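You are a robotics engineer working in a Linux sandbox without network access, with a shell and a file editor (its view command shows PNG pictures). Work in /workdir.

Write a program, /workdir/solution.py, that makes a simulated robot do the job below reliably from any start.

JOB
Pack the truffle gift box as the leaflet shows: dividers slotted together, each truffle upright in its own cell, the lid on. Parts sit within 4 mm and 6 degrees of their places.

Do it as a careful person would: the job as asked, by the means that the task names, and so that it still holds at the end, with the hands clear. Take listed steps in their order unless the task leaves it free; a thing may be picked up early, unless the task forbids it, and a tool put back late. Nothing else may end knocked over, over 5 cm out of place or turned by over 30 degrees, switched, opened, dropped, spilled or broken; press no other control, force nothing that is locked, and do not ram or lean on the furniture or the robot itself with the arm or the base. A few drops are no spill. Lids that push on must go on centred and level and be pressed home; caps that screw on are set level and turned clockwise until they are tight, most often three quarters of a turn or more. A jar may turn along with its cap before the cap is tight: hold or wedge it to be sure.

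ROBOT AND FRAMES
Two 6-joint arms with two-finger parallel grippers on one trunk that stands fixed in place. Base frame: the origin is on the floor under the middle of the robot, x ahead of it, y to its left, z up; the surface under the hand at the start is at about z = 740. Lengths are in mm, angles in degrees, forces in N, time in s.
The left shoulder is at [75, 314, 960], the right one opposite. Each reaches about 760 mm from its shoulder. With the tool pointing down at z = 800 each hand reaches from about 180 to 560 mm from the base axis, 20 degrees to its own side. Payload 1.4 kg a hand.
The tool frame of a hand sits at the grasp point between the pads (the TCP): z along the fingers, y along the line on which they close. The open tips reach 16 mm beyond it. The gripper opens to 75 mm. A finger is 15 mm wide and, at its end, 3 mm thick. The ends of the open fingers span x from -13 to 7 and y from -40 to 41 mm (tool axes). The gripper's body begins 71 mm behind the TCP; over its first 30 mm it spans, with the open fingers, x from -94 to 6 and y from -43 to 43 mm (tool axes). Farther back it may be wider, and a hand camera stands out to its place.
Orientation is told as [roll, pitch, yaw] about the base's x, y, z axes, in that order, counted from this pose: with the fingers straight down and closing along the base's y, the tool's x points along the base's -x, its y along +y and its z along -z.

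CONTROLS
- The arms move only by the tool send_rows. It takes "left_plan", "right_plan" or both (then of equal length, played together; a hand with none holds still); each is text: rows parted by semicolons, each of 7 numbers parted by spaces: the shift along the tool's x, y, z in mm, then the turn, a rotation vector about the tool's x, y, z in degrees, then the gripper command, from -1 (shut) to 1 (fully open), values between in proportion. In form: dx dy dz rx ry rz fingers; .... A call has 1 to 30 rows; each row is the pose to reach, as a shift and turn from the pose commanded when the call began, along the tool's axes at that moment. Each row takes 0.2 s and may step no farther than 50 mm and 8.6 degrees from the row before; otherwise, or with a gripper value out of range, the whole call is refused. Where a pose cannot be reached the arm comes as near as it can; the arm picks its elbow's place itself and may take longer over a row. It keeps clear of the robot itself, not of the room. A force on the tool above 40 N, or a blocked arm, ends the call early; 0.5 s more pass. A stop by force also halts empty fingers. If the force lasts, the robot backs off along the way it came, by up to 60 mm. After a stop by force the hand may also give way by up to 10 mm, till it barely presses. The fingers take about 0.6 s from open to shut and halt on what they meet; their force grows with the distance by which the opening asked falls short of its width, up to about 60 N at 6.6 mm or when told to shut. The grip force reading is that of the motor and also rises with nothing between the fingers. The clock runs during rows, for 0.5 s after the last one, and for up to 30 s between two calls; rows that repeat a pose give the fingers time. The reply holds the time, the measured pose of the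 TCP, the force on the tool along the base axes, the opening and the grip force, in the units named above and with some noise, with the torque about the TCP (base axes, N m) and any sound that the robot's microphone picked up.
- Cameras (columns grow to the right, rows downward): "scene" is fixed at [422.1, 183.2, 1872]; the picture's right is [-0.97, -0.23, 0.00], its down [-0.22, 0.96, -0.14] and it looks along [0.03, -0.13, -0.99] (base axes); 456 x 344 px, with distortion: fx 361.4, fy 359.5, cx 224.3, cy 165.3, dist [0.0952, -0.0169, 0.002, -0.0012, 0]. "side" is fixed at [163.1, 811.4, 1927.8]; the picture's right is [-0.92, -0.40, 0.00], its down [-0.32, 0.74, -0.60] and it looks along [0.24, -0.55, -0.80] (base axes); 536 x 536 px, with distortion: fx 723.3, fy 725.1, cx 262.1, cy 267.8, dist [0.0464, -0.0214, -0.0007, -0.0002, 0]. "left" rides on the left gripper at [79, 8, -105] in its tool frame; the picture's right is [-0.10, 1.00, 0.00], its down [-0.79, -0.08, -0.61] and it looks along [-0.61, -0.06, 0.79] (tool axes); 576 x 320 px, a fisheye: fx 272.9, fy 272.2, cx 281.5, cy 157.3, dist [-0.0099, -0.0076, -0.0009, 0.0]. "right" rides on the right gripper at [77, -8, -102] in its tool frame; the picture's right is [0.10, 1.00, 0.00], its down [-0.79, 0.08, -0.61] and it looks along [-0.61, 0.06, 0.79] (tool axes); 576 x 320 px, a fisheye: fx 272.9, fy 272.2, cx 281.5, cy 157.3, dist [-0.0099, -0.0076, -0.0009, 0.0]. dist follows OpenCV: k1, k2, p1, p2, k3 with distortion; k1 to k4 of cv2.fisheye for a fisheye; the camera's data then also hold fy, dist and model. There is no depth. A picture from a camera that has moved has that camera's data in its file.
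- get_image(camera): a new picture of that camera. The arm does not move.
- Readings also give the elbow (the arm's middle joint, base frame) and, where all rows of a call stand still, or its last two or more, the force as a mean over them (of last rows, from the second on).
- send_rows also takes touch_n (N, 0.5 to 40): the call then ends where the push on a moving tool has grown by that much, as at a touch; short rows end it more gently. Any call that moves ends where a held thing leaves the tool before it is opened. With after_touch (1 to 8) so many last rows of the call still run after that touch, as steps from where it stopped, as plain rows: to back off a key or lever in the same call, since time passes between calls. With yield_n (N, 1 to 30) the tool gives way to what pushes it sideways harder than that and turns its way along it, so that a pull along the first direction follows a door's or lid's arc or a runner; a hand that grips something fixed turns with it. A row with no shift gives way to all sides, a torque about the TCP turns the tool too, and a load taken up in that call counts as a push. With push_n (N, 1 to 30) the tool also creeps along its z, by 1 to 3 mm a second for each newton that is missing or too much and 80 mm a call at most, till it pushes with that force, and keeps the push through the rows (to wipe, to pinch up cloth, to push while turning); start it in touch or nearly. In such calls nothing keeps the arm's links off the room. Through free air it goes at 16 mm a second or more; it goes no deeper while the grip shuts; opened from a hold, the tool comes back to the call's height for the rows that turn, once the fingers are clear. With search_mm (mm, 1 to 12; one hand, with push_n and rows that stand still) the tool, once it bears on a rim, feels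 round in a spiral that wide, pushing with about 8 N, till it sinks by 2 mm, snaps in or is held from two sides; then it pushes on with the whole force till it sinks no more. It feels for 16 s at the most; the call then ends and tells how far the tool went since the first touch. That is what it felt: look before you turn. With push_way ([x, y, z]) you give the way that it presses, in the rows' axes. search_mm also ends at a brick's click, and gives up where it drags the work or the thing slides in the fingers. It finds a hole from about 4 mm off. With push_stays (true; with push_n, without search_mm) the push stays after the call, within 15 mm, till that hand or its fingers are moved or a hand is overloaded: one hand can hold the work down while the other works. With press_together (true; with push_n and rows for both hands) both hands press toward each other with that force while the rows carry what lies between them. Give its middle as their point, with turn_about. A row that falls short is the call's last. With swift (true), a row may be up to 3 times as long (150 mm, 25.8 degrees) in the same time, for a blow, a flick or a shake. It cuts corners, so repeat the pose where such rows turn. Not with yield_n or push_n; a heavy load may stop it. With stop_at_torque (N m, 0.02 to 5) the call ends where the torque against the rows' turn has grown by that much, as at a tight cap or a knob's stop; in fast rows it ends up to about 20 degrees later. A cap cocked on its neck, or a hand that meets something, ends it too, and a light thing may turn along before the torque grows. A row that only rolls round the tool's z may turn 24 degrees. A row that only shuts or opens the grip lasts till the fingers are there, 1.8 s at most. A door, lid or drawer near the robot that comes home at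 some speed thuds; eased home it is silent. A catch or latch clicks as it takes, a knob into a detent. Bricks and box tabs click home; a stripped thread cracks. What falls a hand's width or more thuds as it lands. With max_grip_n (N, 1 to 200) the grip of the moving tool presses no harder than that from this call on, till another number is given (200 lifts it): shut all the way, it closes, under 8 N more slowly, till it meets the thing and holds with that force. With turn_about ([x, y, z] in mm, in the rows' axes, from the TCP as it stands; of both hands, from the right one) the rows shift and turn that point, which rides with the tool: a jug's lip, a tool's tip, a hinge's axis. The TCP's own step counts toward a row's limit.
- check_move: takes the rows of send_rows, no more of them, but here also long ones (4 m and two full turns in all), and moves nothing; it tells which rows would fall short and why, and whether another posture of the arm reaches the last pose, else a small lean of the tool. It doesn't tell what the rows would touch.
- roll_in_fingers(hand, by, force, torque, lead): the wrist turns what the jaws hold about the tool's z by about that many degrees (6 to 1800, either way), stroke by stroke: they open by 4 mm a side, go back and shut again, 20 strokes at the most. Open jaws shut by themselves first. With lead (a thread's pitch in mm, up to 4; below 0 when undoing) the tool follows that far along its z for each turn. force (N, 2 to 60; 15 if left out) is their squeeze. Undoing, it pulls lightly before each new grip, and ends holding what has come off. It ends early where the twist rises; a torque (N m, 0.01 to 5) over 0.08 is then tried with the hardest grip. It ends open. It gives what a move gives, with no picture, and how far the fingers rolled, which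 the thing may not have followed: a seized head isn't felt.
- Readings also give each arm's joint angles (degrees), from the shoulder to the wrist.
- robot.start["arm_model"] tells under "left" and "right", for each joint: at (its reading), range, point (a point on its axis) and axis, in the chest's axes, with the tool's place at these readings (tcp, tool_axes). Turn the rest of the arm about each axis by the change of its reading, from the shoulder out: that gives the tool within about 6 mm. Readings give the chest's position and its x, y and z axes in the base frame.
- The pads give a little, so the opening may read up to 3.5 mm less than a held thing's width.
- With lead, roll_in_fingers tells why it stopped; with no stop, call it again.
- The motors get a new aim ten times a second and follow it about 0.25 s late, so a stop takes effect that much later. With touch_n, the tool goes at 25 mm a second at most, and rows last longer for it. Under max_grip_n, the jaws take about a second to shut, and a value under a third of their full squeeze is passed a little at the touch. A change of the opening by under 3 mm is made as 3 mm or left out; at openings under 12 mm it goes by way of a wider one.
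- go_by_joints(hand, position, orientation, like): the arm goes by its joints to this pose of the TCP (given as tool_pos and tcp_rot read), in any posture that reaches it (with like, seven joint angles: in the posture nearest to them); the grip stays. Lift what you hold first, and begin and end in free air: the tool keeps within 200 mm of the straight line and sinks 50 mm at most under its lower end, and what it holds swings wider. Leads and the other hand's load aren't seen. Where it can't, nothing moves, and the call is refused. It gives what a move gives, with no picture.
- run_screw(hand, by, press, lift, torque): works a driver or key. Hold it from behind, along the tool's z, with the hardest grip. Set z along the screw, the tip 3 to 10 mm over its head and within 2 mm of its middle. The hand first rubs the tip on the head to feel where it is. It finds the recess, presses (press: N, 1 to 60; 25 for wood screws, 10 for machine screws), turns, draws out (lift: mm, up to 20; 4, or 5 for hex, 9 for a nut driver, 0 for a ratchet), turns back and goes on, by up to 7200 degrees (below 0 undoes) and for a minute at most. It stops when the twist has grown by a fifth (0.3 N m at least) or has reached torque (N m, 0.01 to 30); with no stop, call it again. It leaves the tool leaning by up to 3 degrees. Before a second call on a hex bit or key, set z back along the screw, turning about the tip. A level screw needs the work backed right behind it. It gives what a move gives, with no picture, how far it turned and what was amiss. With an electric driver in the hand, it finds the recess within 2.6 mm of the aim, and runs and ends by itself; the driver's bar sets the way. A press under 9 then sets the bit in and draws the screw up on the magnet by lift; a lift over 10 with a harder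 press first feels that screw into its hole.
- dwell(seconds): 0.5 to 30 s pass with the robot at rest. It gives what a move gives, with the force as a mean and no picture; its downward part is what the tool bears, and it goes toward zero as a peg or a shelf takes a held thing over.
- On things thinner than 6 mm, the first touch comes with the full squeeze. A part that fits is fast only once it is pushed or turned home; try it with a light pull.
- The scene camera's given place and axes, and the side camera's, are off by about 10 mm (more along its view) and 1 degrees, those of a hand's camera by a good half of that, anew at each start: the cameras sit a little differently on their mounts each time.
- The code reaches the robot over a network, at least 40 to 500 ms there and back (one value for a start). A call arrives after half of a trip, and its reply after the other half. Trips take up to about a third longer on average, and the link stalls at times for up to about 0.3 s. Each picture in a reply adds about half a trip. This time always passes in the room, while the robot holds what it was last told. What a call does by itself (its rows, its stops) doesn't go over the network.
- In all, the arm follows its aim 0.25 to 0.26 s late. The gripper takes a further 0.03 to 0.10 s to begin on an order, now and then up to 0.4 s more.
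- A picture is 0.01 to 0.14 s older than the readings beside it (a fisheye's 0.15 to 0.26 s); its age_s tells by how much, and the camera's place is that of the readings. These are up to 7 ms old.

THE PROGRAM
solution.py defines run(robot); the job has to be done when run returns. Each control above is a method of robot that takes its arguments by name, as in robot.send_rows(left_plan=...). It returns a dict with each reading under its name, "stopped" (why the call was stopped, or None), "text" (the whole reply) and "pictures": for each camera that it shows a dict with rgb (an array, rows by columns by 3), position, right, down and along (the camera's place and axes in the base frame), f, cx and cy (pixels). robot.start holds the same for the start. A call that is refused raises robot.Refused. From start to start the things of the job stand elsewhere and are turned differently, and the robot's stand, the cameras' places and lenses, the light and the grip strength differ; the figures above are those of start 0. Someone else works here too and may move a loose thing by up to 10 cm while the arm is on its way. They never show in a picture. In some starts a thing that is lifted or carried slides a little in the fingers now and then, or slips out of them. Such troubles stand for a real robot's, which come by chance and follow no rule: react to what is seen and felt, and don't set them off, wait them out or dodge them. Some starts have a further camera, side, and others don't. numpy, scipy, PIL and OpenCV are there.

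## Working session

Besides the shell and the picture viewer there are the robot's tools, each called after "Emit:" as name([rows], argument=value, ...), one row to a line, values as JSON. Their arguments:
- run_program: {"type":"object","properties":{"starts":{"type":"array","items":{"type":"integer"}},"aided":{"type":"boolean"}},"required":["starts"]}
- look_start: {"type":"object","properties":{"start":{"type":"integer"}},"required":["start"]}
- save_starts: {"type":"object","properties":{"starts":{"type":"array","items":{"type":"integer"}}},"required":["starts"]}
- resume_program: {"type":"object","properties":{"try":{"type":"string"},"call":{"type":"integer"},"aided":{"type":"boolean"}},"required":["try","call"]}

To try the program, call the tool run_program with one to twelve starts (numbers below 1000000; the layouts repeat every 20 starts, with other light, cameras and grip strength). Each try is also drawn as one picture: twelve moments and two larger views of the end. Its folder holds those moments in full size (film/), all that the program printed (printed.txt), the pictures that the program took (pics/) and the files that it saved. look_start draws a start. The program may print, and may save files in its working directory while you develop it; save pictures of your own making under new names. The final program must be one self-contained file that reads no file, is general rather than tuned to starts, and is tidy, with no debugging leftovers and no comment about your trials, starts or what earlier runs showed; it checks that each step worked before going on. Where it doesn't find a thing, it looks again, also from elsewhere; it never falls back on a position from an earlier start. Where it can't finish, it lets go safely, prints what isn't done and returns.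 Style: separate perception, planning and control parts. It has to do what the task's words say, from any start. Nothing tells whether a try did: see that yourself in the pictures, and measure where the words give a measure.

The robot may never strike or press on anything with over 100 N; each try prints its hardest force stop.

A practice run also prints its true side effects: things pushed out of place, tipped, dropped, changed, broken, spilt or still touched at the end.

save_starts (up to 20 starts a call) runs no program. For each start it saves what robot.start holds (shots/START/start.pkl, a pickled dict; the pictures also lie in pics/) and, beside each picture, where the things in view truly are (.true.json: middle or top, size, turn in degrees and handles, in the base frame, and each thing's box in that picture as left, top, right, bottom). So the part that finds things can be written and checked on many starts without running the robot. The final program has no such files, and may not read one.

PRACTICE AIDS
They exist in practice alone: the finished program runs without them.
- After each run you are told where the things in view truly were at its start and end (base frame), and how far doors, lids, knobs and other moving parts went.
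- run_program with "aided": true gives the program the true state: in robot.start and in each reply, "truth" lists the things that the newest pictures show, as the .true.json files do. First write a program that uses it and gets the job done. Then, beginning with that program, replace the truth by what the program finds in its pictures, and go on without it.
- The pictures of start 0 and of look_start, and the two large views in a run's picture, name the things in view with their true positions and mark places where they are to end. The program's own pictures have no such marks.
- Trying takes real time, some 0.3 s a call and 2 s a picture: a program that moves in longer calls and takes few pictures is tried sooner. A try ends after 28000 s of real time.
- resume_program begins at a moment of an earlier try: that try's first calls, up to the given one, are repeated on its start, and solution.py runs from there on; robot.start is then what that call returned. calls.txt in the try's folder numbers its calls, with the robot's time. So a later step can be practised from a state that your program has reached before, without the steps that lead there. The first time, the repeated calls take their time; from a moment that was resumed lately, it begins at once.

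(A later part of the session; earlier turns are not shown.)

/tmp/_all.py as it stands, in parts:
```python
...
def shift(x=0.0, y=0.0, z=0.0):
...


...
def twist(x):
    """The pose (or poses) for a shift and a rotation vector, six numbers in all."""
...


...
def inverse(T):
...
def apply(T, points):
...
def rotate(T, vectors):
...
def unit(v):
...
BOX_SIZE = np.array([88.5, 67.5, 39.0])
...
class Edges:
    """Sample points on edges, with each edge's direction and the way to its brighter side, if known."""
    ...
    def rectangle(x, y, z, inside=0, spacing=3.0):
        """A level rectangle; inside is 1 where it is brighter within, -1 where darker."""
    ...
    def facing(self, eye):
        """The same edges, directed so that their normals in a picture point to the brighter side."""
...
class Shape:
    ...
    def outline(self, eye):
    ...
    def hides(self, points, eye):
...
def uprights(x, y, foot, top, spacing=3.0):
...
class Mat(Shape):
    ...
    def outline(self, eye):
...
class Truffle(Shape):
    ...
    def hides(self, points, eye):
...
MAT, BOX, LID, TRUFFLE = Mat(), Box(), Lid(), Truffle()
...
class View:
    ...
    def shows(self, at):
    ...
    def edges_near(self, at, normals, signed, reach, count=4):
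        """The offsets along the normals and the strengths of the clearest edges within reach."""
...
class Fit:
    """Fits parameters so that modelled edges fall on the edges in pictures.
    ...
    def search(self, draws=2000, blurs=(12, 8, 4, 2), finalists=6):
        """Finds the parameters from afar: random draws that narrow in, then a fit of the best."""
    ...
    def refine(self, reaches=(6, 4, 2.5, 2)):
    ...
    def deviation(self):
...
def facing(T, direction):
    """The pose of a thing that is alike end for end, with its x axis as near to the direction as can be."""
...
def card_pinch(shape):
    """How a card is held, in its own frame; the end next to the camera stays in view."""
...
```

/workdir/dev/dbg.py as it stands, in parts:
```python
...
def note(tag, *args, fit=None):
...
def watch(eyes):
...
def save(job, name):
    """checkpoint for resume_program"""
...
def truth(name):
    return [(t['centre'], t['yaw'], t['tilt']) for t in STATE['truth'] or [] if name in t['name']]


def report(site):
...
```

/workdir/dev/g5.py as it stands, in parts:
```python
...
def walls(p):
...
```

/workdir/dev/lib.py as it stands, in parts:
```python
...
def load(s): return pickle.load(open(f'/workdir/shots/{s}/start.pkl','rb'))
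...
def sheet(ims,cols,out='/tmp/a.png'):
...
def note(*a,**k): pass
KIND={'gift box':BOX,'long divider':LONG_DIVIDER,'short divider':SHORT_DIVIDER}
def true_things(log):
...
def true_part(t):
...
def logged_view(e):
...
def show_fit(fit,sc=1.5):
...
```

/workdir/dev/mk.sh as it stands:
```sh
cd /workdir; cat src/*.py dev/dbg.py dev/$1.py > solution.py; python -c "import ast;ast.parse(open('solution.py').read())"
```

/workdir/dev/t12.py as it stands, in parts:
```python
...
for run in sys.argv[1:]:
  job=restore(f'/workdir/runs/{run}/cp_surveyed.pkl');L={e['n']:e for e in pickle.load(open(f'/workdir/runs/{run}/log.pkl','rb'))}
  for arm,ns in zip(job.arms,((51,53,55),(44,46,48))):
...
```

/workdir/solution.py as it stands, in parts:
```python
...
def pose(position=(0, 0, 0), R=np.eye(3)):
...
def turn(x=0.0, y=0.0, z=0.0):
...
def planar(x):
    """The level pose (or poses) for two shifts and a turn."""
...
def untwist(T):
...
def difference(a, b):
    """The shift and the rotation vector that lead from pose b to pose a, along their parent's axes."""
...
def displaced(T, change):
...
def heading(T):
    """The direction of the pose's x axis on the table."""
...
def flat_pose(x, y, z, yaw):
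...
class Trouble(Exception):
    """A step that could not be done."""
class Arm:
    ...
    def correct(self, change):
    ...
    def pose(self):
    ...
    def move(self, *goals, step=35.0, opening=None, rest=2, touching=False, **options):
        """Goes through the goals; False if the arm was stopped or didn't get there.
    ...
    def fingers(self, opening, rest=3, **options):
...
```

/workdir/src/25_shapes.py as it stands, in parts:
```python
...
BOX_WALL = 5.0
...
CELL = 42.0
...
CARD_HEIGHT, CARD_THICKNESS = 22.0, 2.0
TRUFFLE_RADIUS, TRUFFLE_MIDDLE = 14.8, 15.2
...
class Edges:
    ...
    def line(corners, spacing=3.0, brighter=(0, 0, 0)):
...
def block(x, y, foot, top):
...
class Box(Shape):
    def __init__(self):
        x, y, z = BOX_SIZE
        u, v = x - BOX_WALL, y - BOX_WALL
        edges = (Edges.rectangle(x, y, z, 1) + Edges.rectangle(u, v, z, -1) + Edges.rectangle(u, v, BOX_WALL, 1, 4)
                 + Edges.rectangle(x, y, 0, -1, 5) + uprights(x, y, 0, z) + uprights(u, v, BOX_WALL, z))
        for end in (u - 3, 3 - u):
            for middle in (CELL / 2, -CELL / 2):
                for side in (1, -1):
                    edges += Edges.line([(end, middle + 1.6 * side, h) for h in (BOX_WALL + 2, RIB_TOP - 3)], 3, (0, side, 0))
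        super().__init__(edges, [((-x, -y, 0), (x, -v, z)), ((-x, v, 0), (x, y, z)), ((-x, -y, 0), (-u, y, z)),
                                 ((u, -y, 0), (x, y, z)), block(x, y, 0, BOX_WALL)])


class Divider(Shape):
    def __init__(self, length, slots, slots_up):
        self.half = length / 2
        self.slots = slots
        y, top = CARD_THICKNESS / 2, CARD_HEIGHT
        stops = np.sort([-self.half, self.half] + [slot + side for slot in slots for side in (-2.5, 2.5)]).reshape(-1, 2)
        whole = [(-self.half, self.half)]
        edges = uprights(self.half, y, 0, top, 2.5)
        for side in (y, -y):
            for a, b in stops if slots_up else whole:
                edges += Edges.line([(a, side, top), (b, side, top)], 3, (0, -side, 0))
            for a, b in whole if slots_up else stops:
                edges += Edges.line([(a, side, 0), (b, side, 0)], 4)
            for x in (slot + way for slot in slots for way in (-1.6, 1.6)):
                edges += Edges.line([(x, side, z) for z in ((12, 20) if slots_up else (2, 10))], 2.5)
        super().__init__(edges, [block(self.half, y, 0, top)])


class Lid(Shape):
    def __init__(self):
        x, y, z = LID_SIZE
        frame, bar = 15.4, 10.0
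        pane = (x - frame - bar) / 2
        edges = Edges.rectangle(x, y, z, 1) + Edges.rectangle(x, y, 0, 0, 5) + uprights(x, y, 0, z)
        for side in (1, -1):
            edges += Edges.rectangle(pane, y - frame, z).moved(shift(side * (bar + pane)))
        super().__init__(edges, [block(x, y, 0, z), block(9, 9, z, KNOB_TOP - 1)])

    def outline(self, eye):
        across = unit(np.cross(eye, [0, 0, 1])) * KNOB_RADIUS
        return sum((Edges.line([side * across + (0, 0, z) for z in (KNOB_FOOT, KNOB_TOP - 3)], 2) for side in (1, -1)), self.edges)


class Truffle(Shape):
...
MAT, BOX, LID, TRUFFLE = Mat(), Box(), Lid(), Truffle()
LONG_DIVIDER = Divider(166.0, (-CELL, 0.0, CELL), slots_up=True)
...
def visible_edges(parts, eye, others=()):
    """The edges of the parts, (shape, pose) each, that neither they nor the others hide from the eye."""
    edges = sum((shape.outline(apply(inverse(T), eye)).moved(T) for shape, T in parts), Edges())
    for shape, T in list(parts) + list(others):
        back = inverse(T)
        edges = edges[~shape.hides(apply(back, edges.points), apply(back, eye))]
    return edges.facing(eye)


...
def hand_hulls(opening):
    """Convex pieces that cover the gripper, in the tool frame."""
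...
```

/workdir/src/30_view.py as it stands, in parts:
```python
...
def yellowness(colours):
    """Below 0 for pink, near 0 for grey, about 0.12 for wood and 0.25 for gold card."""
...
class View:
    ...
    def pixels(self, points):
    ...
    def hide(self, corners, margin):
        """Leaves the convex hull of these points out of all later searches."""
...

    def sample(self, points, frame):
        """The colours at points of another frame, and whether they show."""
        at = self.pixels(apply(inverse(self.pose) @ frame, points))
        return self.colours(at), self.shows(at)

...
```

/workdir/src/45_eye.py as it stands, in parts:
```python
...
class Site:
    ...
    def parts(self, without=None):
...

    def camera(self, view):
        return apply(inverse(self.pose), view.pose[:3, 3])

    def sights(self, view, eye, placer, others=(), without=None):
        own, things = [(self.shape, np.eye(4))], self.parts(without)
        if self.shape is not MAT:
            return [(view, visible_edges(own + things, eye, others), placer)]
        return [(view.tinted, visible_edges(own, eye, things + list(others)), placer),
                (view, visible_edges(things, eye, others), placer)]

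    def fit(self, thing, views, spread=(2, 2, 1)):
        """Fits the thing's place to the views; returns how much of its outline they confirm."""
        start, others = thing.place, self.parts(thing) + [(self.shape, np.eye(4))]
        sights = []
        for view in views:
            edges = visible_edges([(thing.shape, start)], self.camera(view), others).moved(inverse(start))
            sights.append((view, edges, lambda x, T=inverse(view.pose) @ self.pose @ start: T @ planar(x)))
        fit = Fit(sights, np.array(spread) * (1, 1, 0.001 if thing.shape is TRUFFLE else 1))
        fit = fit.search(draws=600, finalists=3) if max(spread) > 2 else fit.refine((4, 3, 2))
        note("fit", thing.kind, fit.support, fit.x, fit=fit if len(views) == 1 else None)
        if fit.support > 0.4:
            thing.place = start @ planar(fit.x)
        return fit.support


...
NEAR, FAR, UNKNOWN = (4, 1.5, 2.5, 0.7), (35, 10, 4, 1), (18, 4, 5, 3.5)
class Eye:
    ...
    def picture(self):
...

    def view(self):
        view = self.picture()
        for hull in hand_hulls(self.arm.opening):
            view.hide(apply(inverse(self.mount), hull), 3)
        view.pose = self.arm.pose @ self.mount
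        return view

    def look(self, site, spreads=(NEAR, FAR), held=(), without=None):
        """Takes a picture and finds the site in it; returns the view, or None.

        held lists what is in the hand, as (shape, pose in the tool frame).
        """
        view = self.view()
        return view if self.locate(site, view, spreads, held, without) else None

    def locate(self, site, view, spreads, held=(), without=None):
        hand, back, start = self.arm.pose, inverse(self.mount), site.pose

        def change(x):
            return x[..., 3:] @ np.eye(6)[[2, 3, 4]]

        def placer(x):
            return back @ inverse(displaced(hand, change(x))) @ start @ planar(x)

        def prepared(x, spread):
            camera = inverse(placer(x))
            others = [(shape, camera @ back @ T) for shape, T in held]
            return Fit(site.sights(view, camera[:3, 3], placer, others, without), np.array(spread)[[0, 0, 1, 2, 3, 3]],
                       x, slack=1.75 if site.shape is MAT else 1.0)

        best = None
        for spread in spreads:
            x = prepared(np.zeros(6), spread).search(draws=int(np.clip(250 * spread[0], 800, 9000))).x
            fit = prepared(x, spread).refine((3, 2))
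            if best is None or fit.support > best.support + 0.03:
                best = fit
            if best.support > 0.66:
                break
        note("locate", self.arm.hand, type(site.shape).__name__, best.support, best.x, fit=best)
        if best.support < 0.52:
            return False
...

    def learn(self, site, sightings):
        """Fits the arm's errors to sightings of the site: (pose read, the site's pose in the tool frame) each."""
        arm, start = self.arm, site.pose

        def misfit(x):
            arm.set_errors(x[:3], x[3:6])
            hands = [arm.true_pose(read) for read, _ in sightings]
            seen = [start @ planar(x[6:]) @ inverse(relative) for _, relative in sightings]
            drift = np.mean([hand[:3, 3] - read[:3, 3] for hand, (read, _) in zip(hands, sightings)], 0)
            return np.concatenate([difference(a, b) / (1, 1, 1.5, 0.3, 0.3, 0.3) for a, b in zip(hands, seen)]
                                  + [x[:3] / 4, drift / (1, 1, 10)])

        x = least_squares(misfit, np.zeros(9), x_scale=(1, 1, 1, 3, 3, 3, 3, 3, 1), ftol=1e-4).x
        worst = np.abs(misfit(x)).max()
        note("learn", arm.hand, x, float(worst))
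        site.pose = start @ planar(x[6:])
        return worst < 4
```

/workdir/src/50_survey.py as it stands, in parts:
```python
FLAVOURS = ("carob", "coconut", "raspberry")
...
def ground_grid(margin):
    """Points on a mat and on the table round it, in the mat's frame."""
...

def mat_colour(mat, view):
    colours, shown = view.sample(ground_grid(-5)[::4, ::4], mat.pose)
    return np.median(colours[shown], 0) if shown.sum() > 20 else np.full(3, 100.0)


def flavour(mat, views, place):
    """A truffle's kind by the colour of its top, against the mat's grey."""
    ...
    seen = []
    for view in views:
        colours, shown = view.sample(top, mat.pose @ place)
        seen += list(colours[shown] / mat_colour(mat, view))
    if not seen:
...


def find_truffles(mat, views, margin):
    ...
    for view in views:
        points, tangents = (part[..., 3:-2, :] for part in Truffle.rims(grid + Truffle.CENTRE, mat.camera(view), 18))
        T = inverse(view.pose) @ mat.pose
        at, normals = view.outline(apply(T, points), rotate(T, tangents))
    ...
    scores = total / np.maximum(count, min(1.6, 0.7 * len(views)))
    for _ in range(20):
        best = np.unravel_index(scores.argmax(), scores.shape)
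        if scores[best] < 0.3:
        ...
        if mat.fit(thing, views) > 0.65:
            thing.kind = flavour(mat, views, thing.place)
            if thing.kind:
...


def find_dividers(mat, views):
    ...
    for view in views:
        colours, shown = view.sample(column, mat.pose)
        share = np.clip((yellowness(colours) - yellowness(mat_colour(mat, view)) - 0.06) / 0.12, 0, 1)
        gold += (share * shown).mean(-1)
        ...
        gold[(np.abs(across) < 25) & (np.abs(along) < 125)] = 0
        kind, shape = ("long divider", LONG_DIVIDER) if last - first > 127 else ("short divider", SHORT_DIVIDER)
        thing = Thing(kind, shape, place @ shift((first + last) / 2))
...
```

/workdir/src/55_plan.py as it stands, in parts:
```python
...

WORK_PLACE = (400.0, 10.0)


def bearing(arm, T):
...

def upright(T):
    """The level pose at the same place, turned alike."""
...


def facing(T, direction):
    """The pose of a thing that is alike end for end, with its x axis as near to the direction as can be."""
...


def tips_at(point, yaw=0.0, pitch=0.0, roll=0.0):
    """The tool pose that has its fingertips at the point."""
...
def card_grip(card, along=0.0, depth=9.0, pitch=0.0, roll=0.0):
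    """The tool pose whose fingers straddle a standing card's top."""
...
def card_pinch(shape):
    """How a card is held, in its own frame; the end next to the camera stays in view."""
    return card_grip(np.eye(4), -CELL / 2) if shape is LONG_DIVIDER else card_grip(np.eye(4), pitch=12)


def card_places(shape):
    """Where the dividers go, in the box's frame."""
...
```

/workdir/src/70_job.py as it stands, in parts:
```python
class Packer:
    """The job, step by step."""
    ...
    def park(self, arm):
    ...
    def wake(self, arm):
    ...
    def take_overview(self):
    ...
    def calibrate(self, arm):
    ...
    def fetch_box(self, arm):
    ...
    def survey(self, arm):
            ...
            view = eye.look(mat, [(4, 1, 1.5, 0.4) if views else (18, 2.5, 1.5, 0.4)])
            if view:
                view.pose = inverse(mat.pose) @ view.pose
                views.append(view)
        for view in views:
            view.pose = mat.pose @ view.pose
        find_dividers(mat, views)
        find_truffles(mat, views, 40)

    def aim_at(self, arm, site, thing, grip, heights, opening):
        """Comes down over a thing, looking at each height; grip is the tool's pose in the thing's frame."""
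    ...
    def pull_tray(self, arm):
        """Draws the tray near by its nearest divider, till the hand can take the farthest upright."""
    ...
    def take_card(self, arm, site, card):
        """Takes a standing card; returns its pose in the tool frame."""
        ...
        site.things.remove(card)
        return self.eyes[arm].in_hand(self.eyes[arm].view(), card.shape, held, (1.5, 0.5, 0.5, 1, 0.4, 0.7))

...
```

View /tmp/a.png

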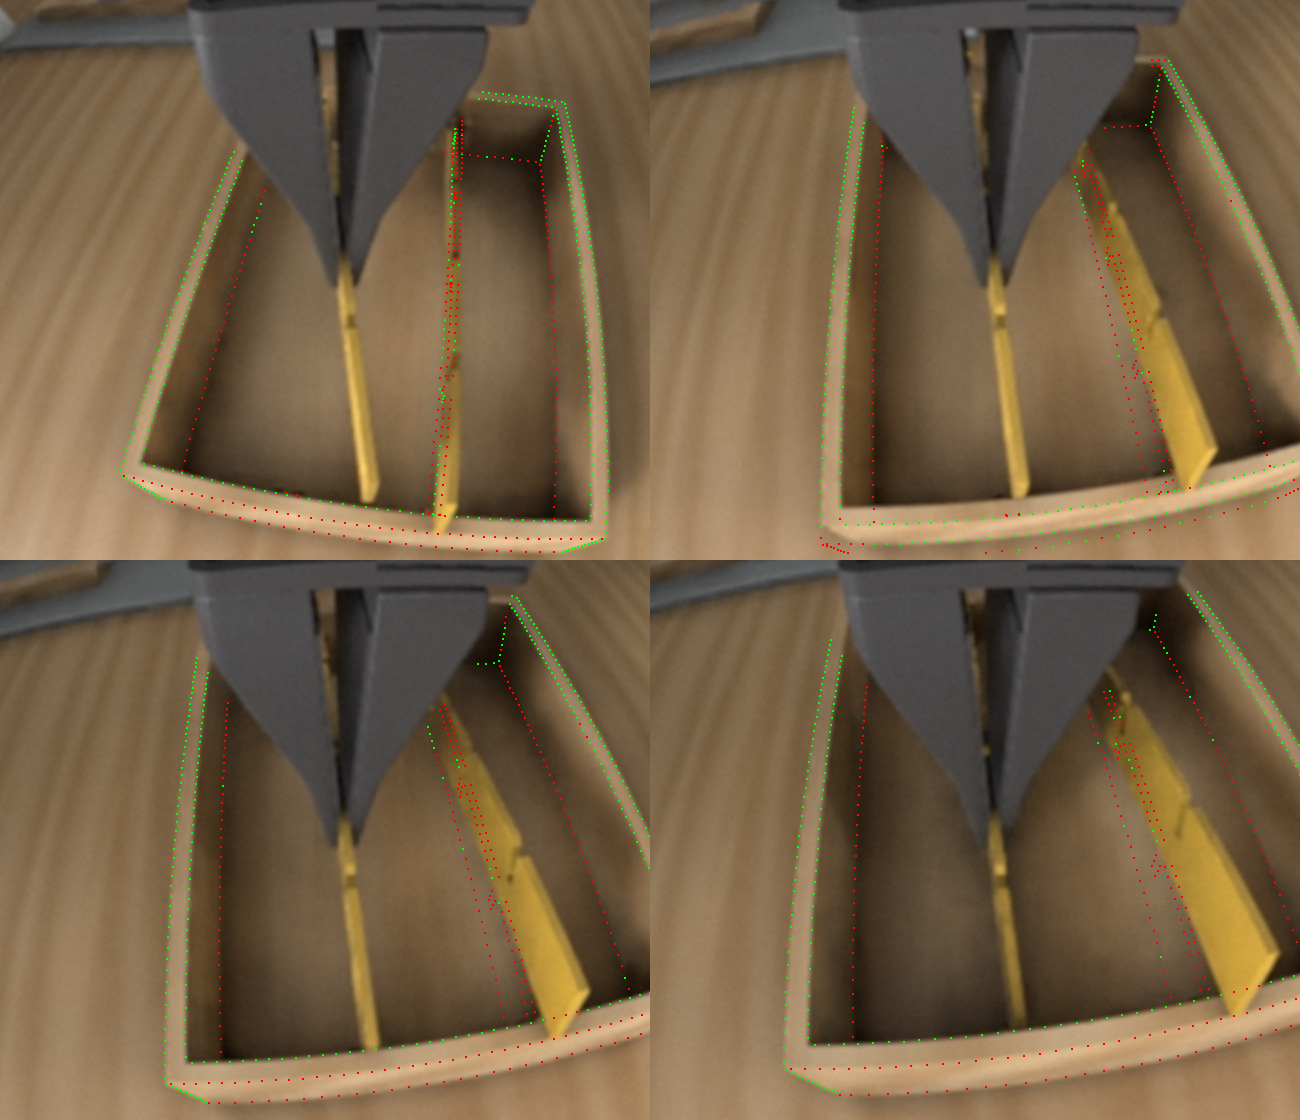

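```bash
cd /workdir; cat > dev/t13.py <<'E'
exec(open('dev/lib.py').read())
x,y,z=BOX_SIZE;u,v=x-5,y-5
def classes(eye):
    out={}
    for nm,e in dict(outtop=Edges.rectangle(x,y,z,1),intop=Edges.rectangle(u,v,z,-1),floor=Edges.rectangle(u,v,5,1,4),outbot=Edges.rectangle(x,y,0,-1,5)).items():
        outward=np.cross(e.tangents,[0,0,1]); near=((eye-e.points)*outward).sum(1)>0
        out[nm+'_near']=e[near];out[nm+'_far']=e[~near]
    out['outup']=uprights(x,y,0,z);out['inup']=uprights(u,v,5,z);out['ribs']=BOX.edges[-48:]
    return out
stats={}
for run in ['006_start11','006_start13','006_start5','006_start8','007_start8','007_start13','011_start13']:
    log=pickle.load(open(f'runs/{run}/log.pkl','rb'));S={}
    for e in log:
        if e['cam'] not in('left','right') or e['cam'] not in e['state']: continue
        tb=[t for t in e['truth'] or [] if t['name']=='gift box']
        if not tb: continue
        view=logged_view(e);B=true_part(tb[0])[1]
        c=apply(inverse(view.pose)@B,(0,0,20))
        if np.linalg.norm(c)>330 or c[2]<0.8*np.linalg.norm(c): continue
        good=Edges.rectangle(u,v,z,-1)
        T0=inverse(view.pose)@B
        xx=None
        for it in range(2):
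            T=T0 if xx is None else T0@twist(xx)
            eye=inverse(T)[:3,3];cl=classes(eye)
            E=cl['intop_near']+cl['intop_far']+cl['outtop_far']+cl['outup']+cl['inup']
            E=E[~BOX.hides(E.points,eye)].facing(eye)
            f=Fit([(view,E,lambda x:T0@twist(x))],(10,10,8,2,2,3),xx)
            f=f.search(draws=4000) if it==0 else f.refine((3,2));xx=f.x
        if f.support<0.75: continue
        T=T0@twist(xx)
        for nm,E in cl.items():
            if not len(E): continue
            E=E[~BOX.hides(E.points,eye)].facing(eye)
            if not len(E): continue
            at,n=view.outline(apply(T,E.points),rotate(T,E.tangents));sh=view.shows(at)
            if not sh.any(): continue
            for sg,tag in((E.signed,''),(E.signed&False,'~')):
                off,st=view.edges_near(at[sh],n[sh],sg[sh],1.5,1)
                S.setdefault(nm+tag,[]).append(np.c_[off[:,0],st[:,0]])
    print(run,len(S.get('intop_far',[])))
    print('  '+' | '.join('%s %.2f %.2f %+.1f'%(nm,np.mean((a[:,1]>0.02)&(abs(a[:,0])<1)),np.median(a[:,1]),np.median(a[a[:,1]>0.02,0]) if (a[:,1]>.02).any() else 0) for nm,a in ((k,np.vstack(w)) for k,w in sorted(S.items())) if not nm.startswith(('intop','outup~','inup~','ribs~')) or not nm.endswith('~')))
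E
python dev/t13.py
```

```text
006_start11 4
  floor_far 0.74 0.12 -0.2 | floor_far~ 0.84 0.13 -0.2 | intop_far 1.00 0.23 -0.0 | intop_near 1.00 0.30 +0.0 | inup 0.81 0.12 -0.0 | outbot_near 0.00 0.00 +0.0 | outbot_near~ 0.67 0.13 -0.4 | outtop_far 0.86 0.09 +0.0 | outtop_far~ 0.87 0.09 +0.0 | outtop_near 0.96 0.14 +0.2 | outtop_near~ 0.96 0.14 +0.2 | outup 0.69 0.06 -0.0 | ribs 0.49 0.23 +0.3
006_start13 4
  floor_far 0.60 0.06 +0.2 | floor_far~ 0.76 0.07 +0.1 | intop_far 0.92 0.22 -0.1 | intop_near 0.98 0.22 +0.0 | inup 0.61 0.12 -0.1 | outbot_near 0.09 0.00 +0.3 | outbot_near~ 0.86 0.13 -0.1 | outtop_far 0.91 0.10 -0.1 | outtop_far~ 0.92 0.10 -0.1 | outtop_near 0.99 0.25 -0.1 | outtop_near~ 0.99 0.25 -0.1 | outup 0.87 0.12 -0.1 | ribs 0.66 0.21 +0.0
006_start5 3
  floor_far 0.65 0.08 -0.1 | floor_far~ 0.81 0.10 -0.1 | intop_far 0.97 0.17 -0.0 | intop_near 1.00 0.33 -0.0 | inup 0.75 0.13 -0.1 | outbot_near 0.00 0.00 +0.0 | outbot_near~ 1.00 0.19 -0.2 | outtop_far 0.87 0.12 -0.0 | outtop_far~ 0.90 0.13 -0.0 | outtop_near 0.38 0.01 +0.1 | outtop_near~ 0.55 0.04 +0.1 | outup 0.95 0.11 -0.0 | ribs 0.60 0.24 +0.0
006_start8 3
  floor_far 0.83 0.08 +0.0 | floor_far~ 0.88 0.08 -0.0 | intop_far 1.00 0.23 -0.1 | intop_near 1.00 0.32 +0.0 | inup 0.46 0.05 +0.1 | outbot_near 0.00 0.00 +0.0 | outbot_near~ 0.93 0.20 -0.5 | outtop_far 0.95 0.11 -0.1 | outtop_far~ 0.95 0.11 -0.1 | outtop_near 0.96 0.20 +0.1 | outtop_near~ 0.96 0.20 +0.1 | outup 0.85 0.13 -0.1 | ribs 0.56 0.27 +0.2
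007_start8 11
  floor_far 0.48 0.04 +0.1 | floor_far~ 0.76 0.09 -0.1 | intop_far 0.85 0.21 -0.1 | intop_near 0.90 0.25 +0.0 | inup 0.65 0.13 +0.4 | outbot_near 0.02 0.00 +0.3 | outbot_near~ 0.93 0.18 -0.4 | outtop_far 0.91 0.10 -0.1 | outtop_far~ 0.91 0.10 -0.1 | outtop_near 0.78 0.34 +0.0 | outtop_near~ 0.89 0.35 +0.1 | outup 0.88 0.14 +0.0 | ribs 0.72 0.20 +0.2
007_start13 11
  floor_far 0.56 0.07 +0.1 | floor_far~ 0.73 0.10 -0.0 | intop_far 0.88 0.24 -0.2 | intop_near 0.93 0.19 -0.0 | inup 0.72 0.16 +0.3 | outbot_near 0.09 0.00 +0.4 | outbot_near~ 0.78 0.11 -0.5 | outtop_far 0.90 0.09 -0.2 | outtop_far~ 0.90 0.09 -0.2 | outtop_near 0.86 0.21 +0.0 | outtop_near~ 0.92 0.21 +0.0 | outup 0.83 0.12 +0.1 | ribs 0.56 0.17 +0.6
011_start13 14
  floor_far 0.12 0.00 +0.3 | floor_far~ 0.68 0.08 -0.3 | intop_far 0.93 0.23 -0.0 | intop_near 0.97 0.45 +0.0 | inup 0.58 0.07 +0.1 | outbot_near 0.00 0.00 +0.0 | outbot_near~ 1.00 0.17 -0.1 | outtop_far 0.99 0.12 -0.1 | outtop_far~ 0.99 0.12 -0.1 | outtop_near 0.01 0.00 -1.5 | outtop_near~ 0.54 0.06 +0.9 | outup 0.99 0.14 -0.0 | ribs 0.37 0.00 +0.2
```

```bash
cd /workdir; python - <<'E'
import re
def sub(f,a,b):
    s=open(f).read(); assert s.count(a)==1,(f,a,s.count(a)); open(f,'w').write(s.replace(a,b))
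f='src/25_shapes.py'
sub(f,"Edges.rectangle(u, v, BOX_WALL, 1, 4)\n                 + Edges.rectangle(x, y, 0, -1, 5)","Edges.rectangle(u, v, BOX_WALL, 0, 5)\n                 + Edges.rectangle(x, y, 0, 1, 4)")
s=open(f).read()
a=s.index('class Divider');b=s.index('class Lid')
s=s[:a]+'''class Divider(Shape):
    def __init__(self, length, slots, slots_up):
        self.half = length / 2
        y, top = CARD_THICKNESS / 2, CARD_HEIGHT
        stops = np.sort([-self.half, self.half] + [slot + side for slot in slots for side in (-2.5, 2.5)]).reshape(-1, 2)
        whole = [(-self.half, self.half)]
        edges = uprights(self.half, y, 0, top, 2.5)
        self.tops, self.feet = {}, {}
        for side in (y, -y):
            self.tops[side] = sum((Edges.line([(a, side, top), (b, side, top)], 3, (0, -side, 0))
                                   for a, b in (stops if slots_up else whole)), Edges())
            self.feet[side] = sum((Edges.line([(a, side, 0), (b, side, 0)], 3) for a, b in (whole if slots_up else stops)), Edges())
            for x in (slot + way for slot in slots for way in (-1.6, 1.6)):
                edges += Edges.line([(x, side, z) for z in ((12, 20) if slots_up else (2, 10))], 2.5)
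        super().__init__(edges, [block(self.half, y, 0, top)])

    def outline(self, eye):
        edges = self.edges
        for side in self.tops:
            edges += self.feet[side] if eye[1] / side > 1 else self.tops[side]
        for end in (self.half, -self.half) if abs(eye[1]) < 0.2 * eye[2] else ():
            z = 0 if eye[0] / end > 1 else CARD_HEIGHT
            edges += Edges.line([(end, -0.3, z), (end, 0.3, z)], 0.1, (-end, 0, 0))
        return edges


'''+s[b:]
open(f,'w').write(s)
sub(f,"""    for shape, T in list(parts) + list(others):
        back = inverse(T)""","""    edges = edges[np.abs((unit(edges.points - eye) * edges.tangents).sum(1)) < 0.95]
    for shape, T in list(parts) + list(others):
        back = inverse(T)""")
E
cat > dev/t14.py <<'E'
exec(open('dev/lib.py').read())
log=pickle.load(open('runs/011_start13/log.pkl','rb'));ims=[]
for e in log:
    if e['n'] in (79,81,83,85,106,108,110,112,114):
        v=logged_view(e);mount=e['state']['left']['mount']
        for x0 in (-6,0,6):
            start=inverse(mount)@inverse(card_pinch(LONG_DIVIDER))@shift(x0)
            E=visible_edges([(LONG_DIVIDER,np.eye(4))],inverse(start)[:3,3])
            f=Fit([(v,E,lambda x:start@twist(x))],(5,.4,.3,.1,.2,.5)).search(draws=1000)
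            print(e['n'],x0,round(f.support,2),f.x+[x0,0,0,0,0,0],f.deviation[:1],end=' | ')
        print()
        ims.append(show_fit(f,3)[0][480:,760:1060])
sheet(ims,5)
E
python dev/t14.py
```

```text
79 -6 0.59 [-3.7  -0.04  0.01  0.01  0.    0.14] [0.24] | 79 0 0.63 [-3.69 -0.04  0.    0.01  0.    0.14] [0.24] | 79 6 0.59 [-3.67 -0.03 -0.    0.01 -0.    0.14] [0.24] | 
81 -6 0.79 [-3.38  0.17 -0.    0.02  0.   -0.11] [0.23] | 81 0 0.77 [-3.36  0.2  -0.01  0.02 -0.   -0.11] [0.23] | 81 6 0.77 [-3.35  0.2  -0.01  0.02 -0.   -0.11] [0.23] | 
83 -6 0.83 [-2.73  0.18  0.    0.02  0.   -0.1 ] [0.23] | 83 0 0.83 [-2.72  0.19 -0.    0.02  0.   -0.1 ] [0.23] | 83 6 0.83 [-2.7   0.18 -0.01  0.02 -0.   -0.1 ] [0.23] | 
85 -6 0.67 [-8.56  0.04 -0.    0.01 -0.    0.27] [0.22] | 85 0 0.67 [-8.55  0.04 -0.01  0.01 -0.    0.27] [0.22] | 85 6 0.77 [-0.63 -0.04 -0.    0.02 -0.    0.21] [0.42] | 
106 -6 0.96 [-3.2   0.03  0.02  0.03  0.01  0.2 ] [0.24] | 106 0 0.91 [-0.82 -0.02  0.01  0.03  0.01  0.21] [0.25] | 106 6 0.91 [-0.8  -0.02  0.01  0.03  0.    0.21] [0.25] | 
108 -6 0.75 [-14.33   0.11   0.     0.02   0.    -0.02] [0.22] | 108 0 0.9 [-1.03  0.08  0.01  0.03  0.    0.04] [0.23] | 108 6 0.9 [-1.01  0.08  0.    0.03  0.    0.04] [0.23] | 
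110 -6 0.83 [-11.21   0.09   0.01   0.03   0.     0.21] [0.22] | 110 0 0.9 [-0.91  0.06  0.01  0.03  0.01  0.11] [0.23] | 110 6 0.92 [-0.9   0.06  0.    0.03  0.    0.11] [0.23] | 
112 -6 0.72 [-9.97 -0.01  0.01  0.02  0.   -0.01] [0.22] | 112 0 0.72 [-9.96 -0.    0.01  0.02  0.   -0.01] [0.22] | 112 6 0.96 [ 0.67 -0.    0.01  0.03  0.01  0.08] [0.25] | 
114 -6 0.77 [-9.12 -0.08  0.01  0.02  0.    0.27] [0.23] | 114 0 0.91 [3.54 0.06 0.02 0.02 0.01 0.26] [0.26] | 114 6 0.91 [3.57 0.06 0.01 0.02 0.01 0.27] [0.26] | 
```

View /tmp/a.png

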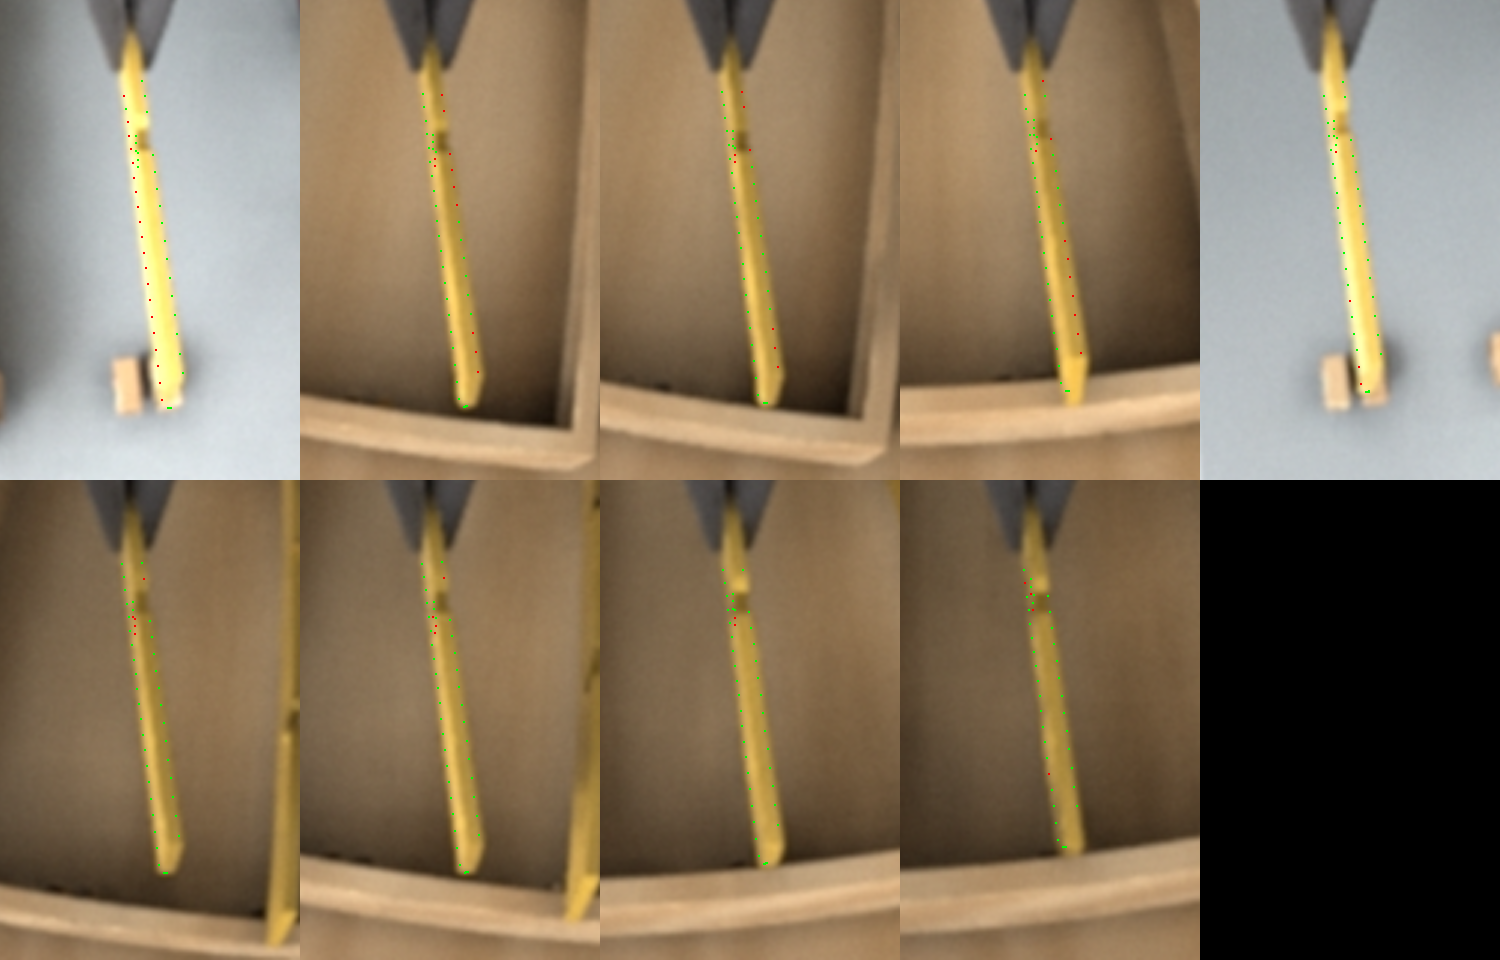

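```bash
cd /workdir; python - <<'E'
def sub(f,a,b):
    s=open(f).read(); assert s.count(a)==1,(f,a,s.count(a)); open(f,'w').write(s.replace(a,b))
def cut(f,a,b,new):
    s=open(f).read(); i=s.index(a); j=s.index(b,i) if b else len(s); open(f,'w').write(s[:i]+new+s[j:])
sub('src/25_shapes.py','''        for end in (self.half, -self.half) if abs(eye[1]) < 0.2 * eye[2] else ():
            z = 0 if eye[0] / end > 1 else CARD_HEIGHT
            edges += Edges.line([(end, -0.3, z), (end, 0.3, z)], 0.1, (-end, 0, 0))
''','')
sub('src/30_view.py','''    def sample(self, points, frame):
        """The colours at points of another frame, and whether they show."""
        at = self.pixels(apply(inverse(self.pose) @ frame, points))''','''    def sample(self, points):
        """The colours at points of the frame that the view is posed in, and whether they show."""
        at = self.pixels(apply(inverse(self.pose), points))''')
f='src/45_eye.py'
cut(f,'    def camera(self, view):','    def sights(','')
sub(f,'''    def sights(self, view, eye, placer, others=(), without=None):
        own, things = [(self.shape, np.eye(4))], self.parts(without)''','''    def sights(self, view, eye, placer, others):
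        own, things = [(self.shape, np.eye(4))], self.parts()''')
sub(f,'self.camera(view), others','view.pose[:3, 3], others')
sub(f,'T=inverse(view.pose) @ self.pose @ start','T=inverse(view.pose) @ start')
cut(f,'    def view(self):','    def learn(','''    def view(self):
        """A picture with the gripper left out, posed in the tool frame."""
        view = self.picture()
        for hull in hand_hulls(self.arm.opening):
            view.hide(apply(inverse(self.mount), hull), 3)
        view.pose = self.mount
        return view

    def look(self, site, spreads=(NEAR, FAR), held=(), keep=True):
        """Takes a picture and finds the site in it; returns the view, posed in the site's frame, or None.

        held lists what is in the hand, as (shape, pose in the tool frame).
        A hand that presses on something is bent: then don't keep the corrections.
        """
        view = self.view()
        hand, back, start = self.arm.pose, inverse(self.mount), site.pose

        def change(x):
            return x[..., 3:] @ np.eye(6)[[2, 3, 4]]

        def placer(x):
            return back @ inverse(displaced(hand, change(x))) @ start @ planar(x)

        def prepared(x, spread):
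            camera = inverse(placer(x))
            others = [(shape, camera @ back @ T) for shape, T in held]
            return Fit(site.sights(view, camera[:3, 3], placer, others), np.array(spread)[[0, 0, 1, 2, 3, 3]],
                       x, slack=1.75 if site.shape is MAT else 1.0)

        best = None
        for spread in spreads:
            x = prepared(np.zeros(6), spread).search(draws=int(np.clip(250 * spread[0], 800, 9000))).x
            fit = prepared(x, spread).refine((3, 2))
            if best is None or fit.support > best.support + 0.03:
                best = fit
            if best.support > 0.66:
                break
        note("locate", self.arm.hand, type(site.shape).__name__, best.support, best.x, fit=best)
        if best.support < 0.52:
            return None
        view.pose = inverse(placer(best.x))
        if keep:
            site.pose = start @ planar(best.x)
            self.arm.correct(change(best.x))
        return view

    def hand_in(self, view):
        """The tool's pose in the frame that the view is posed in."""
        return view.pose @ inverse(self.mount)

    def in_hand(self, view, shape, guess, spread):
        """The pose of the held thing in the tool frame, or None if it isn't there."""
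        start = inverse(self.mount) @ guess
        edges = visible_edges([(shape, np.eye(4))], inverse(start)[:3, 3])
        fit = Fit([(view, edges, lambda x: start @ twist(x))], spread).search(draws=800)
        note("in_hand", fit.support, fit.x, fit.deviation, fit=fit)
        return guess @ twist(fit.x) if fit.support > 0.5 else None

    def card_in_hand(self, view, shape, guess):
        """The same for a card, which shows edge on: where its gold ends tells how it lies lengthwise."""
        offsets, width = np.arange(-16, 20, 0.25), 12
        line = np.outer(offsets - shape.half, (1, 0, 0))
        colours, shown = view.sample(apply(self.hand_in(view) @ guess, line))
        gold = np.convolve(yellowness(colours), np.ones(width) / width, "same")
        rise = (np.roll(gold, -width // 2) - np.roll(gold, width // 2)) * shown
        end = width + rise[width:-width].argmax()
        note("card", offsets[end], rise[end], np.median(gold[end:]))
        if np.median(gold[end:]) < 0.17:
            return None
        return guess @ shift(offsets[end]) if rise[end] > 0.03 else guess

''')
f='src/50_survey.py'
sub(f,'''def mat_colour(mat, view):
    colours, shown = view.sample(ground_grid(-5)[::4, ::4], mat.pose)''','''def mat_colour(view):
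    colours, shown = view.sample(ground_grid(-5)[::4, ::4])''')
sub(f,'def flavour(mat, views, place):','def flavour(views, place):')
sub(f,'view.sample(top, mat.pose @ place)','view.sample(top + place[:3, 3])')
sub(f,'/ mat_colour(mat, view))','/ mat_colour(view))')
sub(f,'mat.camera(view), 18','view.pose[:3, 3], 18')
sub(f,'T = inverse(view.pose) @ mat.pose','T = inverse(view.pose)')
sub(f,'flavour(mat, views, thing.place)','flavour(views, thing.place)')
sub(f,'view.sample(column, mat.pose)','view.sample(column)')
sub(f,'yellowness(mat_colour(mat, view))','yellowness(mat_colour(view))')
sub(f,'''    for _ in range(20):
        best''','''    for card in mat.things:
        if isinstance(card.shape, Divider):
            along, across, _ = np.moveaxis(np.abs(apply(inverse(card.place), grid)), -1, 0)
            scores[(along < card.shape.half + 5) & (across < TRUFFLE_RADIUS - 2)] = 0
    for _ in range(20):
        best''')
f='src/55_plan.py'
cut(f,'def upright(T):','def facing(','')
sub(f,'card_grip(np.eye(4), -CELL / 2)','card_grip(np.eye(4), -24)')
cut(f,'def card_places(',None,'''def truffle_grip(cell):
    """How a truffle is held for this cell, in its own frame: the hand leans clear of the walls."""
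    u, v = cell[:2, 3]
    corner = abs(u) > CELL and abs(v) > 0
    return tips_at((0, 0, TRUFFLE_MIDDLE - 2.5), pitch=20, roll=9 * np.sign(cell[:2, 3] @ cell[:2, 1]) * corner)


def leaflet():
    """The parts in their order, as (kind, place in the box's frame)."""
    cells = {"carob": [(1.5, 1), (-1.5, 1), (1.5, -1), (-1.5, -1)],
             "coconut": [(1.5, 0), (-1.5, 0), (0.5, 1), (-0.5, -1)],
             "raspberry": [(0.5, 0), (-0.5, 0), (-0.5, 1), (0.5, -1)]}
    return ([("long divider", flat_pose(0, v * CELL, BOX_WALL, 0)) for v in (0.5, -0.5)]
            + [("short divider", flat_pose(u * CELL, 0, BOX_WALL, 90)) for u in (0, 1, -1)]
            + [(kind, flat_pose(u * CELL, v * CELL, BOX_WALL, 90 if v else 0)) for kind in FLAVOURS for u, v in cells[kind]])
''')
f='src/70_job.py'
sub(f,'''            if view:
                view.pose = inverse(mat.pose) @ view.pose
                views.append(view)
        for view in views:
            view.pose = mat.pose @ view.pose
''','''            views += [view] if view else []
''')
cut(f,'        return self.eyes[arm].in_hand(self.eyes[arm].view(), card.shape',None,'''        return held

    def see_box(self, arm, load, **options):
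        view = self.eyes[arm].look(self.box, held=[load], **options)
        if not view:
            raise Trouble("lost sight of the box")
        return view

    def set_card(self, arm, card, held, place):
        """Lowers the card askew between the walls, turns it straight, and slots it home."""
        eye, box, shape = self.eyes[arm], self.box, card.shape

        def hand(height, yaw=0.0):
            return box.pose @ place @ shift(z=height) @ turn(z=yaw) @ inverse(held)

        def measured(view):
            found = eye.card_in_hand(view, shape, held)
            if found is None:
                raise Trouble("dropped the " + card.kind)
            return found

        def offset(**options):
            d = untwist(inverse(place) @ eye.hand_in(self.see_box(arm, (shape, held), **options)) @ held)
            note("offset", d, truth("box"), truth(card.kind))
            return d

        for aside in (0, 0, 1.5, -1.5):
            arm.move(hand(60, ASKEW))
            held = measured(self.see_box(arm, (shape, held)))
            if shape is LONG_DIVIDER:
                arm.move(hand(45, ASKEW), hand(-7, ASKEW), step=10, touching=True)
                view = self.see_box(arm, (shape, held), keep=False)
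                lying = eye.hand_in(view) @ held
                level = flat_pose(*lying[:2, 3], BOX_WALL, heading(lying))
                note("level", untwist(inverse(lying) @ level), truth(card.kind))
                held = held @ twist(untwist(inverse(lying) @ level) * (1, 0, 1, 0, 1, 0))
                held = measured(view)
            else:
                arm.move(hand(45, ASKEW), step=10, rest=0, touching=True)
            arm.move(hand(28, ASKEW), hand(28), step=8, touching=True)
            for _ in range(4):
                d = offset() - (0, aside, 28, 0, 0, 0)
                if abs(d[1]) + shape.half * abs(np.radians(d[5])) < 1.2 and abs(d[0]) < 1.5:
                    break
                arm.move(box.pose @ place @ shift(0, aside, 28) @ inverse(arm.pose @ held) @ arm.goal, step=8, touching=True)
            arm.move(shift(z=-16 - d[2]) @ arm.goal, step=4, touching=True)
            if arm.pose[2, 3] < hand(18)[2, 3]:
                arm.move(shift(z=-17) @ arm.goal, step=4, touching=True)
                if offset(keep=False)[2] < 4:
                    break
            arm.move(hand(28), hand(45), step=8, touching=True)
        else:
            raise Trouble("the %s doesn't go home" % card.kind)
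        arm.fingers(16)
        arm.move(shift(z=50) @ arm.goal)
        card.place = place
        box.things.append(card)

    def take_truffle(self, arm, site, truffle, grip):
        """Takes a truffle gently; returns its pose in the tool frame."""
        eye = self.eyes[arm]
        truffle.place = truffle.place @ turn(z=bearing(arm, site.pose @ truffle.place) - heading(site.pose @ truffle.place))
        self.aim_at(arm, site, truffle, grip, (30,), 46)
        for _ in range(3):
            arm.move(site.pose @ truffle.place @ grip, step=10)
            view = eye.look(site, [NEAR])
            if not view or site.fit(truffle, [view]) < 0.5:
                raise Trouble("lost sight of the " + truffle.kind)
            miss = difference(eye.hand_in(view), truffle.place @ grip)
            miss[:3] = rotate(inverse(truffle.place), miss[:3])
            note("reach", miss)
            if np.all(np.abs(miss[:3]) < (2.0, 2.5, 1.3)):
                break
        held = inverse(eye.hand_in(view)) @ truffle.place
        held = shift(y=-apply(held, Truffle.CENTRE)[1]) @ held
        arm.fingers(0, rest=7, max_grip_n=4)
        site.things.remove(truffle)
        arm.move(shift(z=60) @ arm.goal, step=15, rest=0, touching=True)
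        return held

    def set_truffle(self, arm, truffle, held, place):
        eye, box = self.eyes[arm], self.box

        def hand(height):
            return box.pose @ place @ shift(z=height) @ inverse(held)

        arm.move(hand(48))
        view = self.see_box(arm, (TRUFFLE, held))
        held = eye.in_hand(view, TRUFFLE, held, (1.5, 0.3, 1.5, 0.01, 0.01, 0.01))
        if held is None:
            raise Trouble("dropped the " + truffle.kind)
        for height in (22, 22, 22, 5, 5):
            if height < 22 or not (height == 22 and "d" in locals() and np.hypot(*d[:2]) < 1.2):
                arm.move(hand(height), step=8)
                d = untwist(inverse(place) @ eye.hand_in(self.see_box(arm, (TRUFFLE, held))) @ held)
                note("offset", d, arm.opening)
                if height == 5 and np.hypot(*d[:2]) < 1.8 and d[2] < 7:
                    break
        arm.fingers(2 * TRUFFLE_RADIUS + 2.5)
        arm.move(shift(z=45) @ arm.goal, step=10)
        truffle.place = place
        box.things.append(truffle)
        box.fit(truffle, [self.see_box(arm, (TRUFFLE, shift(z=-500)))])
        note("placed", untwist(inverse(place) @ truffle.place))
''')
sub('src/55_plan.py','WORK_PLACE = (400.0, 10.0)\n','WORK_PLACE = (400.0, 10.0)\nASKEW = 24.0\n')
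sub('dev/dbg.py',"(t['centre'], t['yaw'], t['tilt']) for t in STATE['truth'] or [] if name in t['name']]","(*[int(v) for v in t['centre']], int(t['yaw']), t['tilt']) for t in STATE['truth'] or [] if name in t['name']]")
E
cat > dev/e7.py <<'E'


def main(robot):
    job = Packer(robot); watch({a.hand: e for a, e in job.eyes.items()}); L, R = job.arms
    job.wake(R); job.wake(L); job.take_overview()
    job.fetch_box(L); job.calibrate(L)
    job.park(L); job.calibrate(R); report(job.box)
    job.survey(R); report(job.mats[R]); job.park(R)
    job.survey(L); report(job.mats[L])
    job.pull_tray(L); job.eyes[L].look(job.mats[L]); save(job, 'pulled')
    last = L
    for n, (kind, place) in enumerate(leaflet()):
        arm = R if kind == 'short divider' else L
        if arm is not last: job.park(last); save(job, 'n%d' % n)
        last = arm; mat = job.mats[arm]
        thing = min((t for t in mat.things if t.kind == kind), key=lambda t: (mat.pose @ t.place)[0, 3])
        place = inverse(job.box.pose) @ facing(job.box.pose @ place, -45 * arm.side)
        if thing.shape is TRUFFLE:
            job.set_truffle(arm, thing, job.take_truffle(arm, mat, thing, truffle_grip(place)), place)
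        else:
            thing.place = inverse(mat.pose) @ facing(mat.pose @ thing.place, -90 * arm.side)
            job.set_card(arm, thing, job.take_card(arm, mat, thing), place)
    save(job, 'filled')
E
sh dev/mk.sh e7; grep -n "def truffle_grip" -A6 solution.py; python - <<'E'
import json,glob
d=json.load(open(glob.glob('/workdir/shots/3/pics/*scene.true.json')[0]));print(type(d), str(d)[:600])
E
```

```text
965:def truffle_grip(cell):
966-    """How a truffle is held for this cell, in its own frame: the hand leans clear of the walls."""
967-    u, v = cell[:2, 3]
968-    corner = abs(u) > CELL and abs(v) > 0
969-    return tips_at((0, 0, TRUFFLE_MIDDLE - 2.5), pitch=20, roll=9 * np.sign(cell[:2, 3] @ cell[:2, 1]) * corner)
970-
971-
<class 'dict'> {'time_s': 0.0, 'things': [{'name': 'gift box', 'centre': [548.0, 41.0, 759.0], 'size': [177.0, 135.0, 39.0], 'yaw': -105.0, 'tilt': 0, 'foot_top_z': [740.0, 779.0], 'box': [228, 114, 298, 179]}, {'name': 'long divider', 'centre': [658.0, 350.0, 759.0], 'size': [166.0, 2.0, 22.0], 'yaw': -90.0, 'tilt': 0, 'foot_top_z': [748.0, 770.0], 'box': [156, 80, 205, 97]}, {'name': 'long divider', 'centre': [698.0, 350.0, 759.0], 'size': [166.0, 2.0, 22.0], 'yaw': -90.0, 'tilt': 0, 'foot_top_z': [748.0, 770.0], 'box': [159, 68, 209, 86]}, {'name': 'short divider', 'centre': [448.0, -275.0, 759.0], 'size'
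```

```bash
cd /workdir; python - <<'E'
def sub(f,a,b):
    s=open(f).read(); assert s.count(a)==1,(f,a,s.count(a)); open(f,'w').write(s.replace(a,b))
sub('src/55_plan.py',"tips_at((0, 0, TRUFFLE_MIDDLE - 2.5), pitch=20, roll=9 * np.sign(cell[:2, 3] @ cell[:2, 1]) * corner)","tips_at(Truffle.CENTRE, pitch=20, roll=9 * np.sign(cell[:2, 3] @ cell[:2, 1]) * corner) @ shift(z=2.5)")
sub('src/55_plan.py',"abs(v) > 0","abs(v) > CELL / 2")
E
sh dev/mk.sh e7
```

```text
(no output)
```

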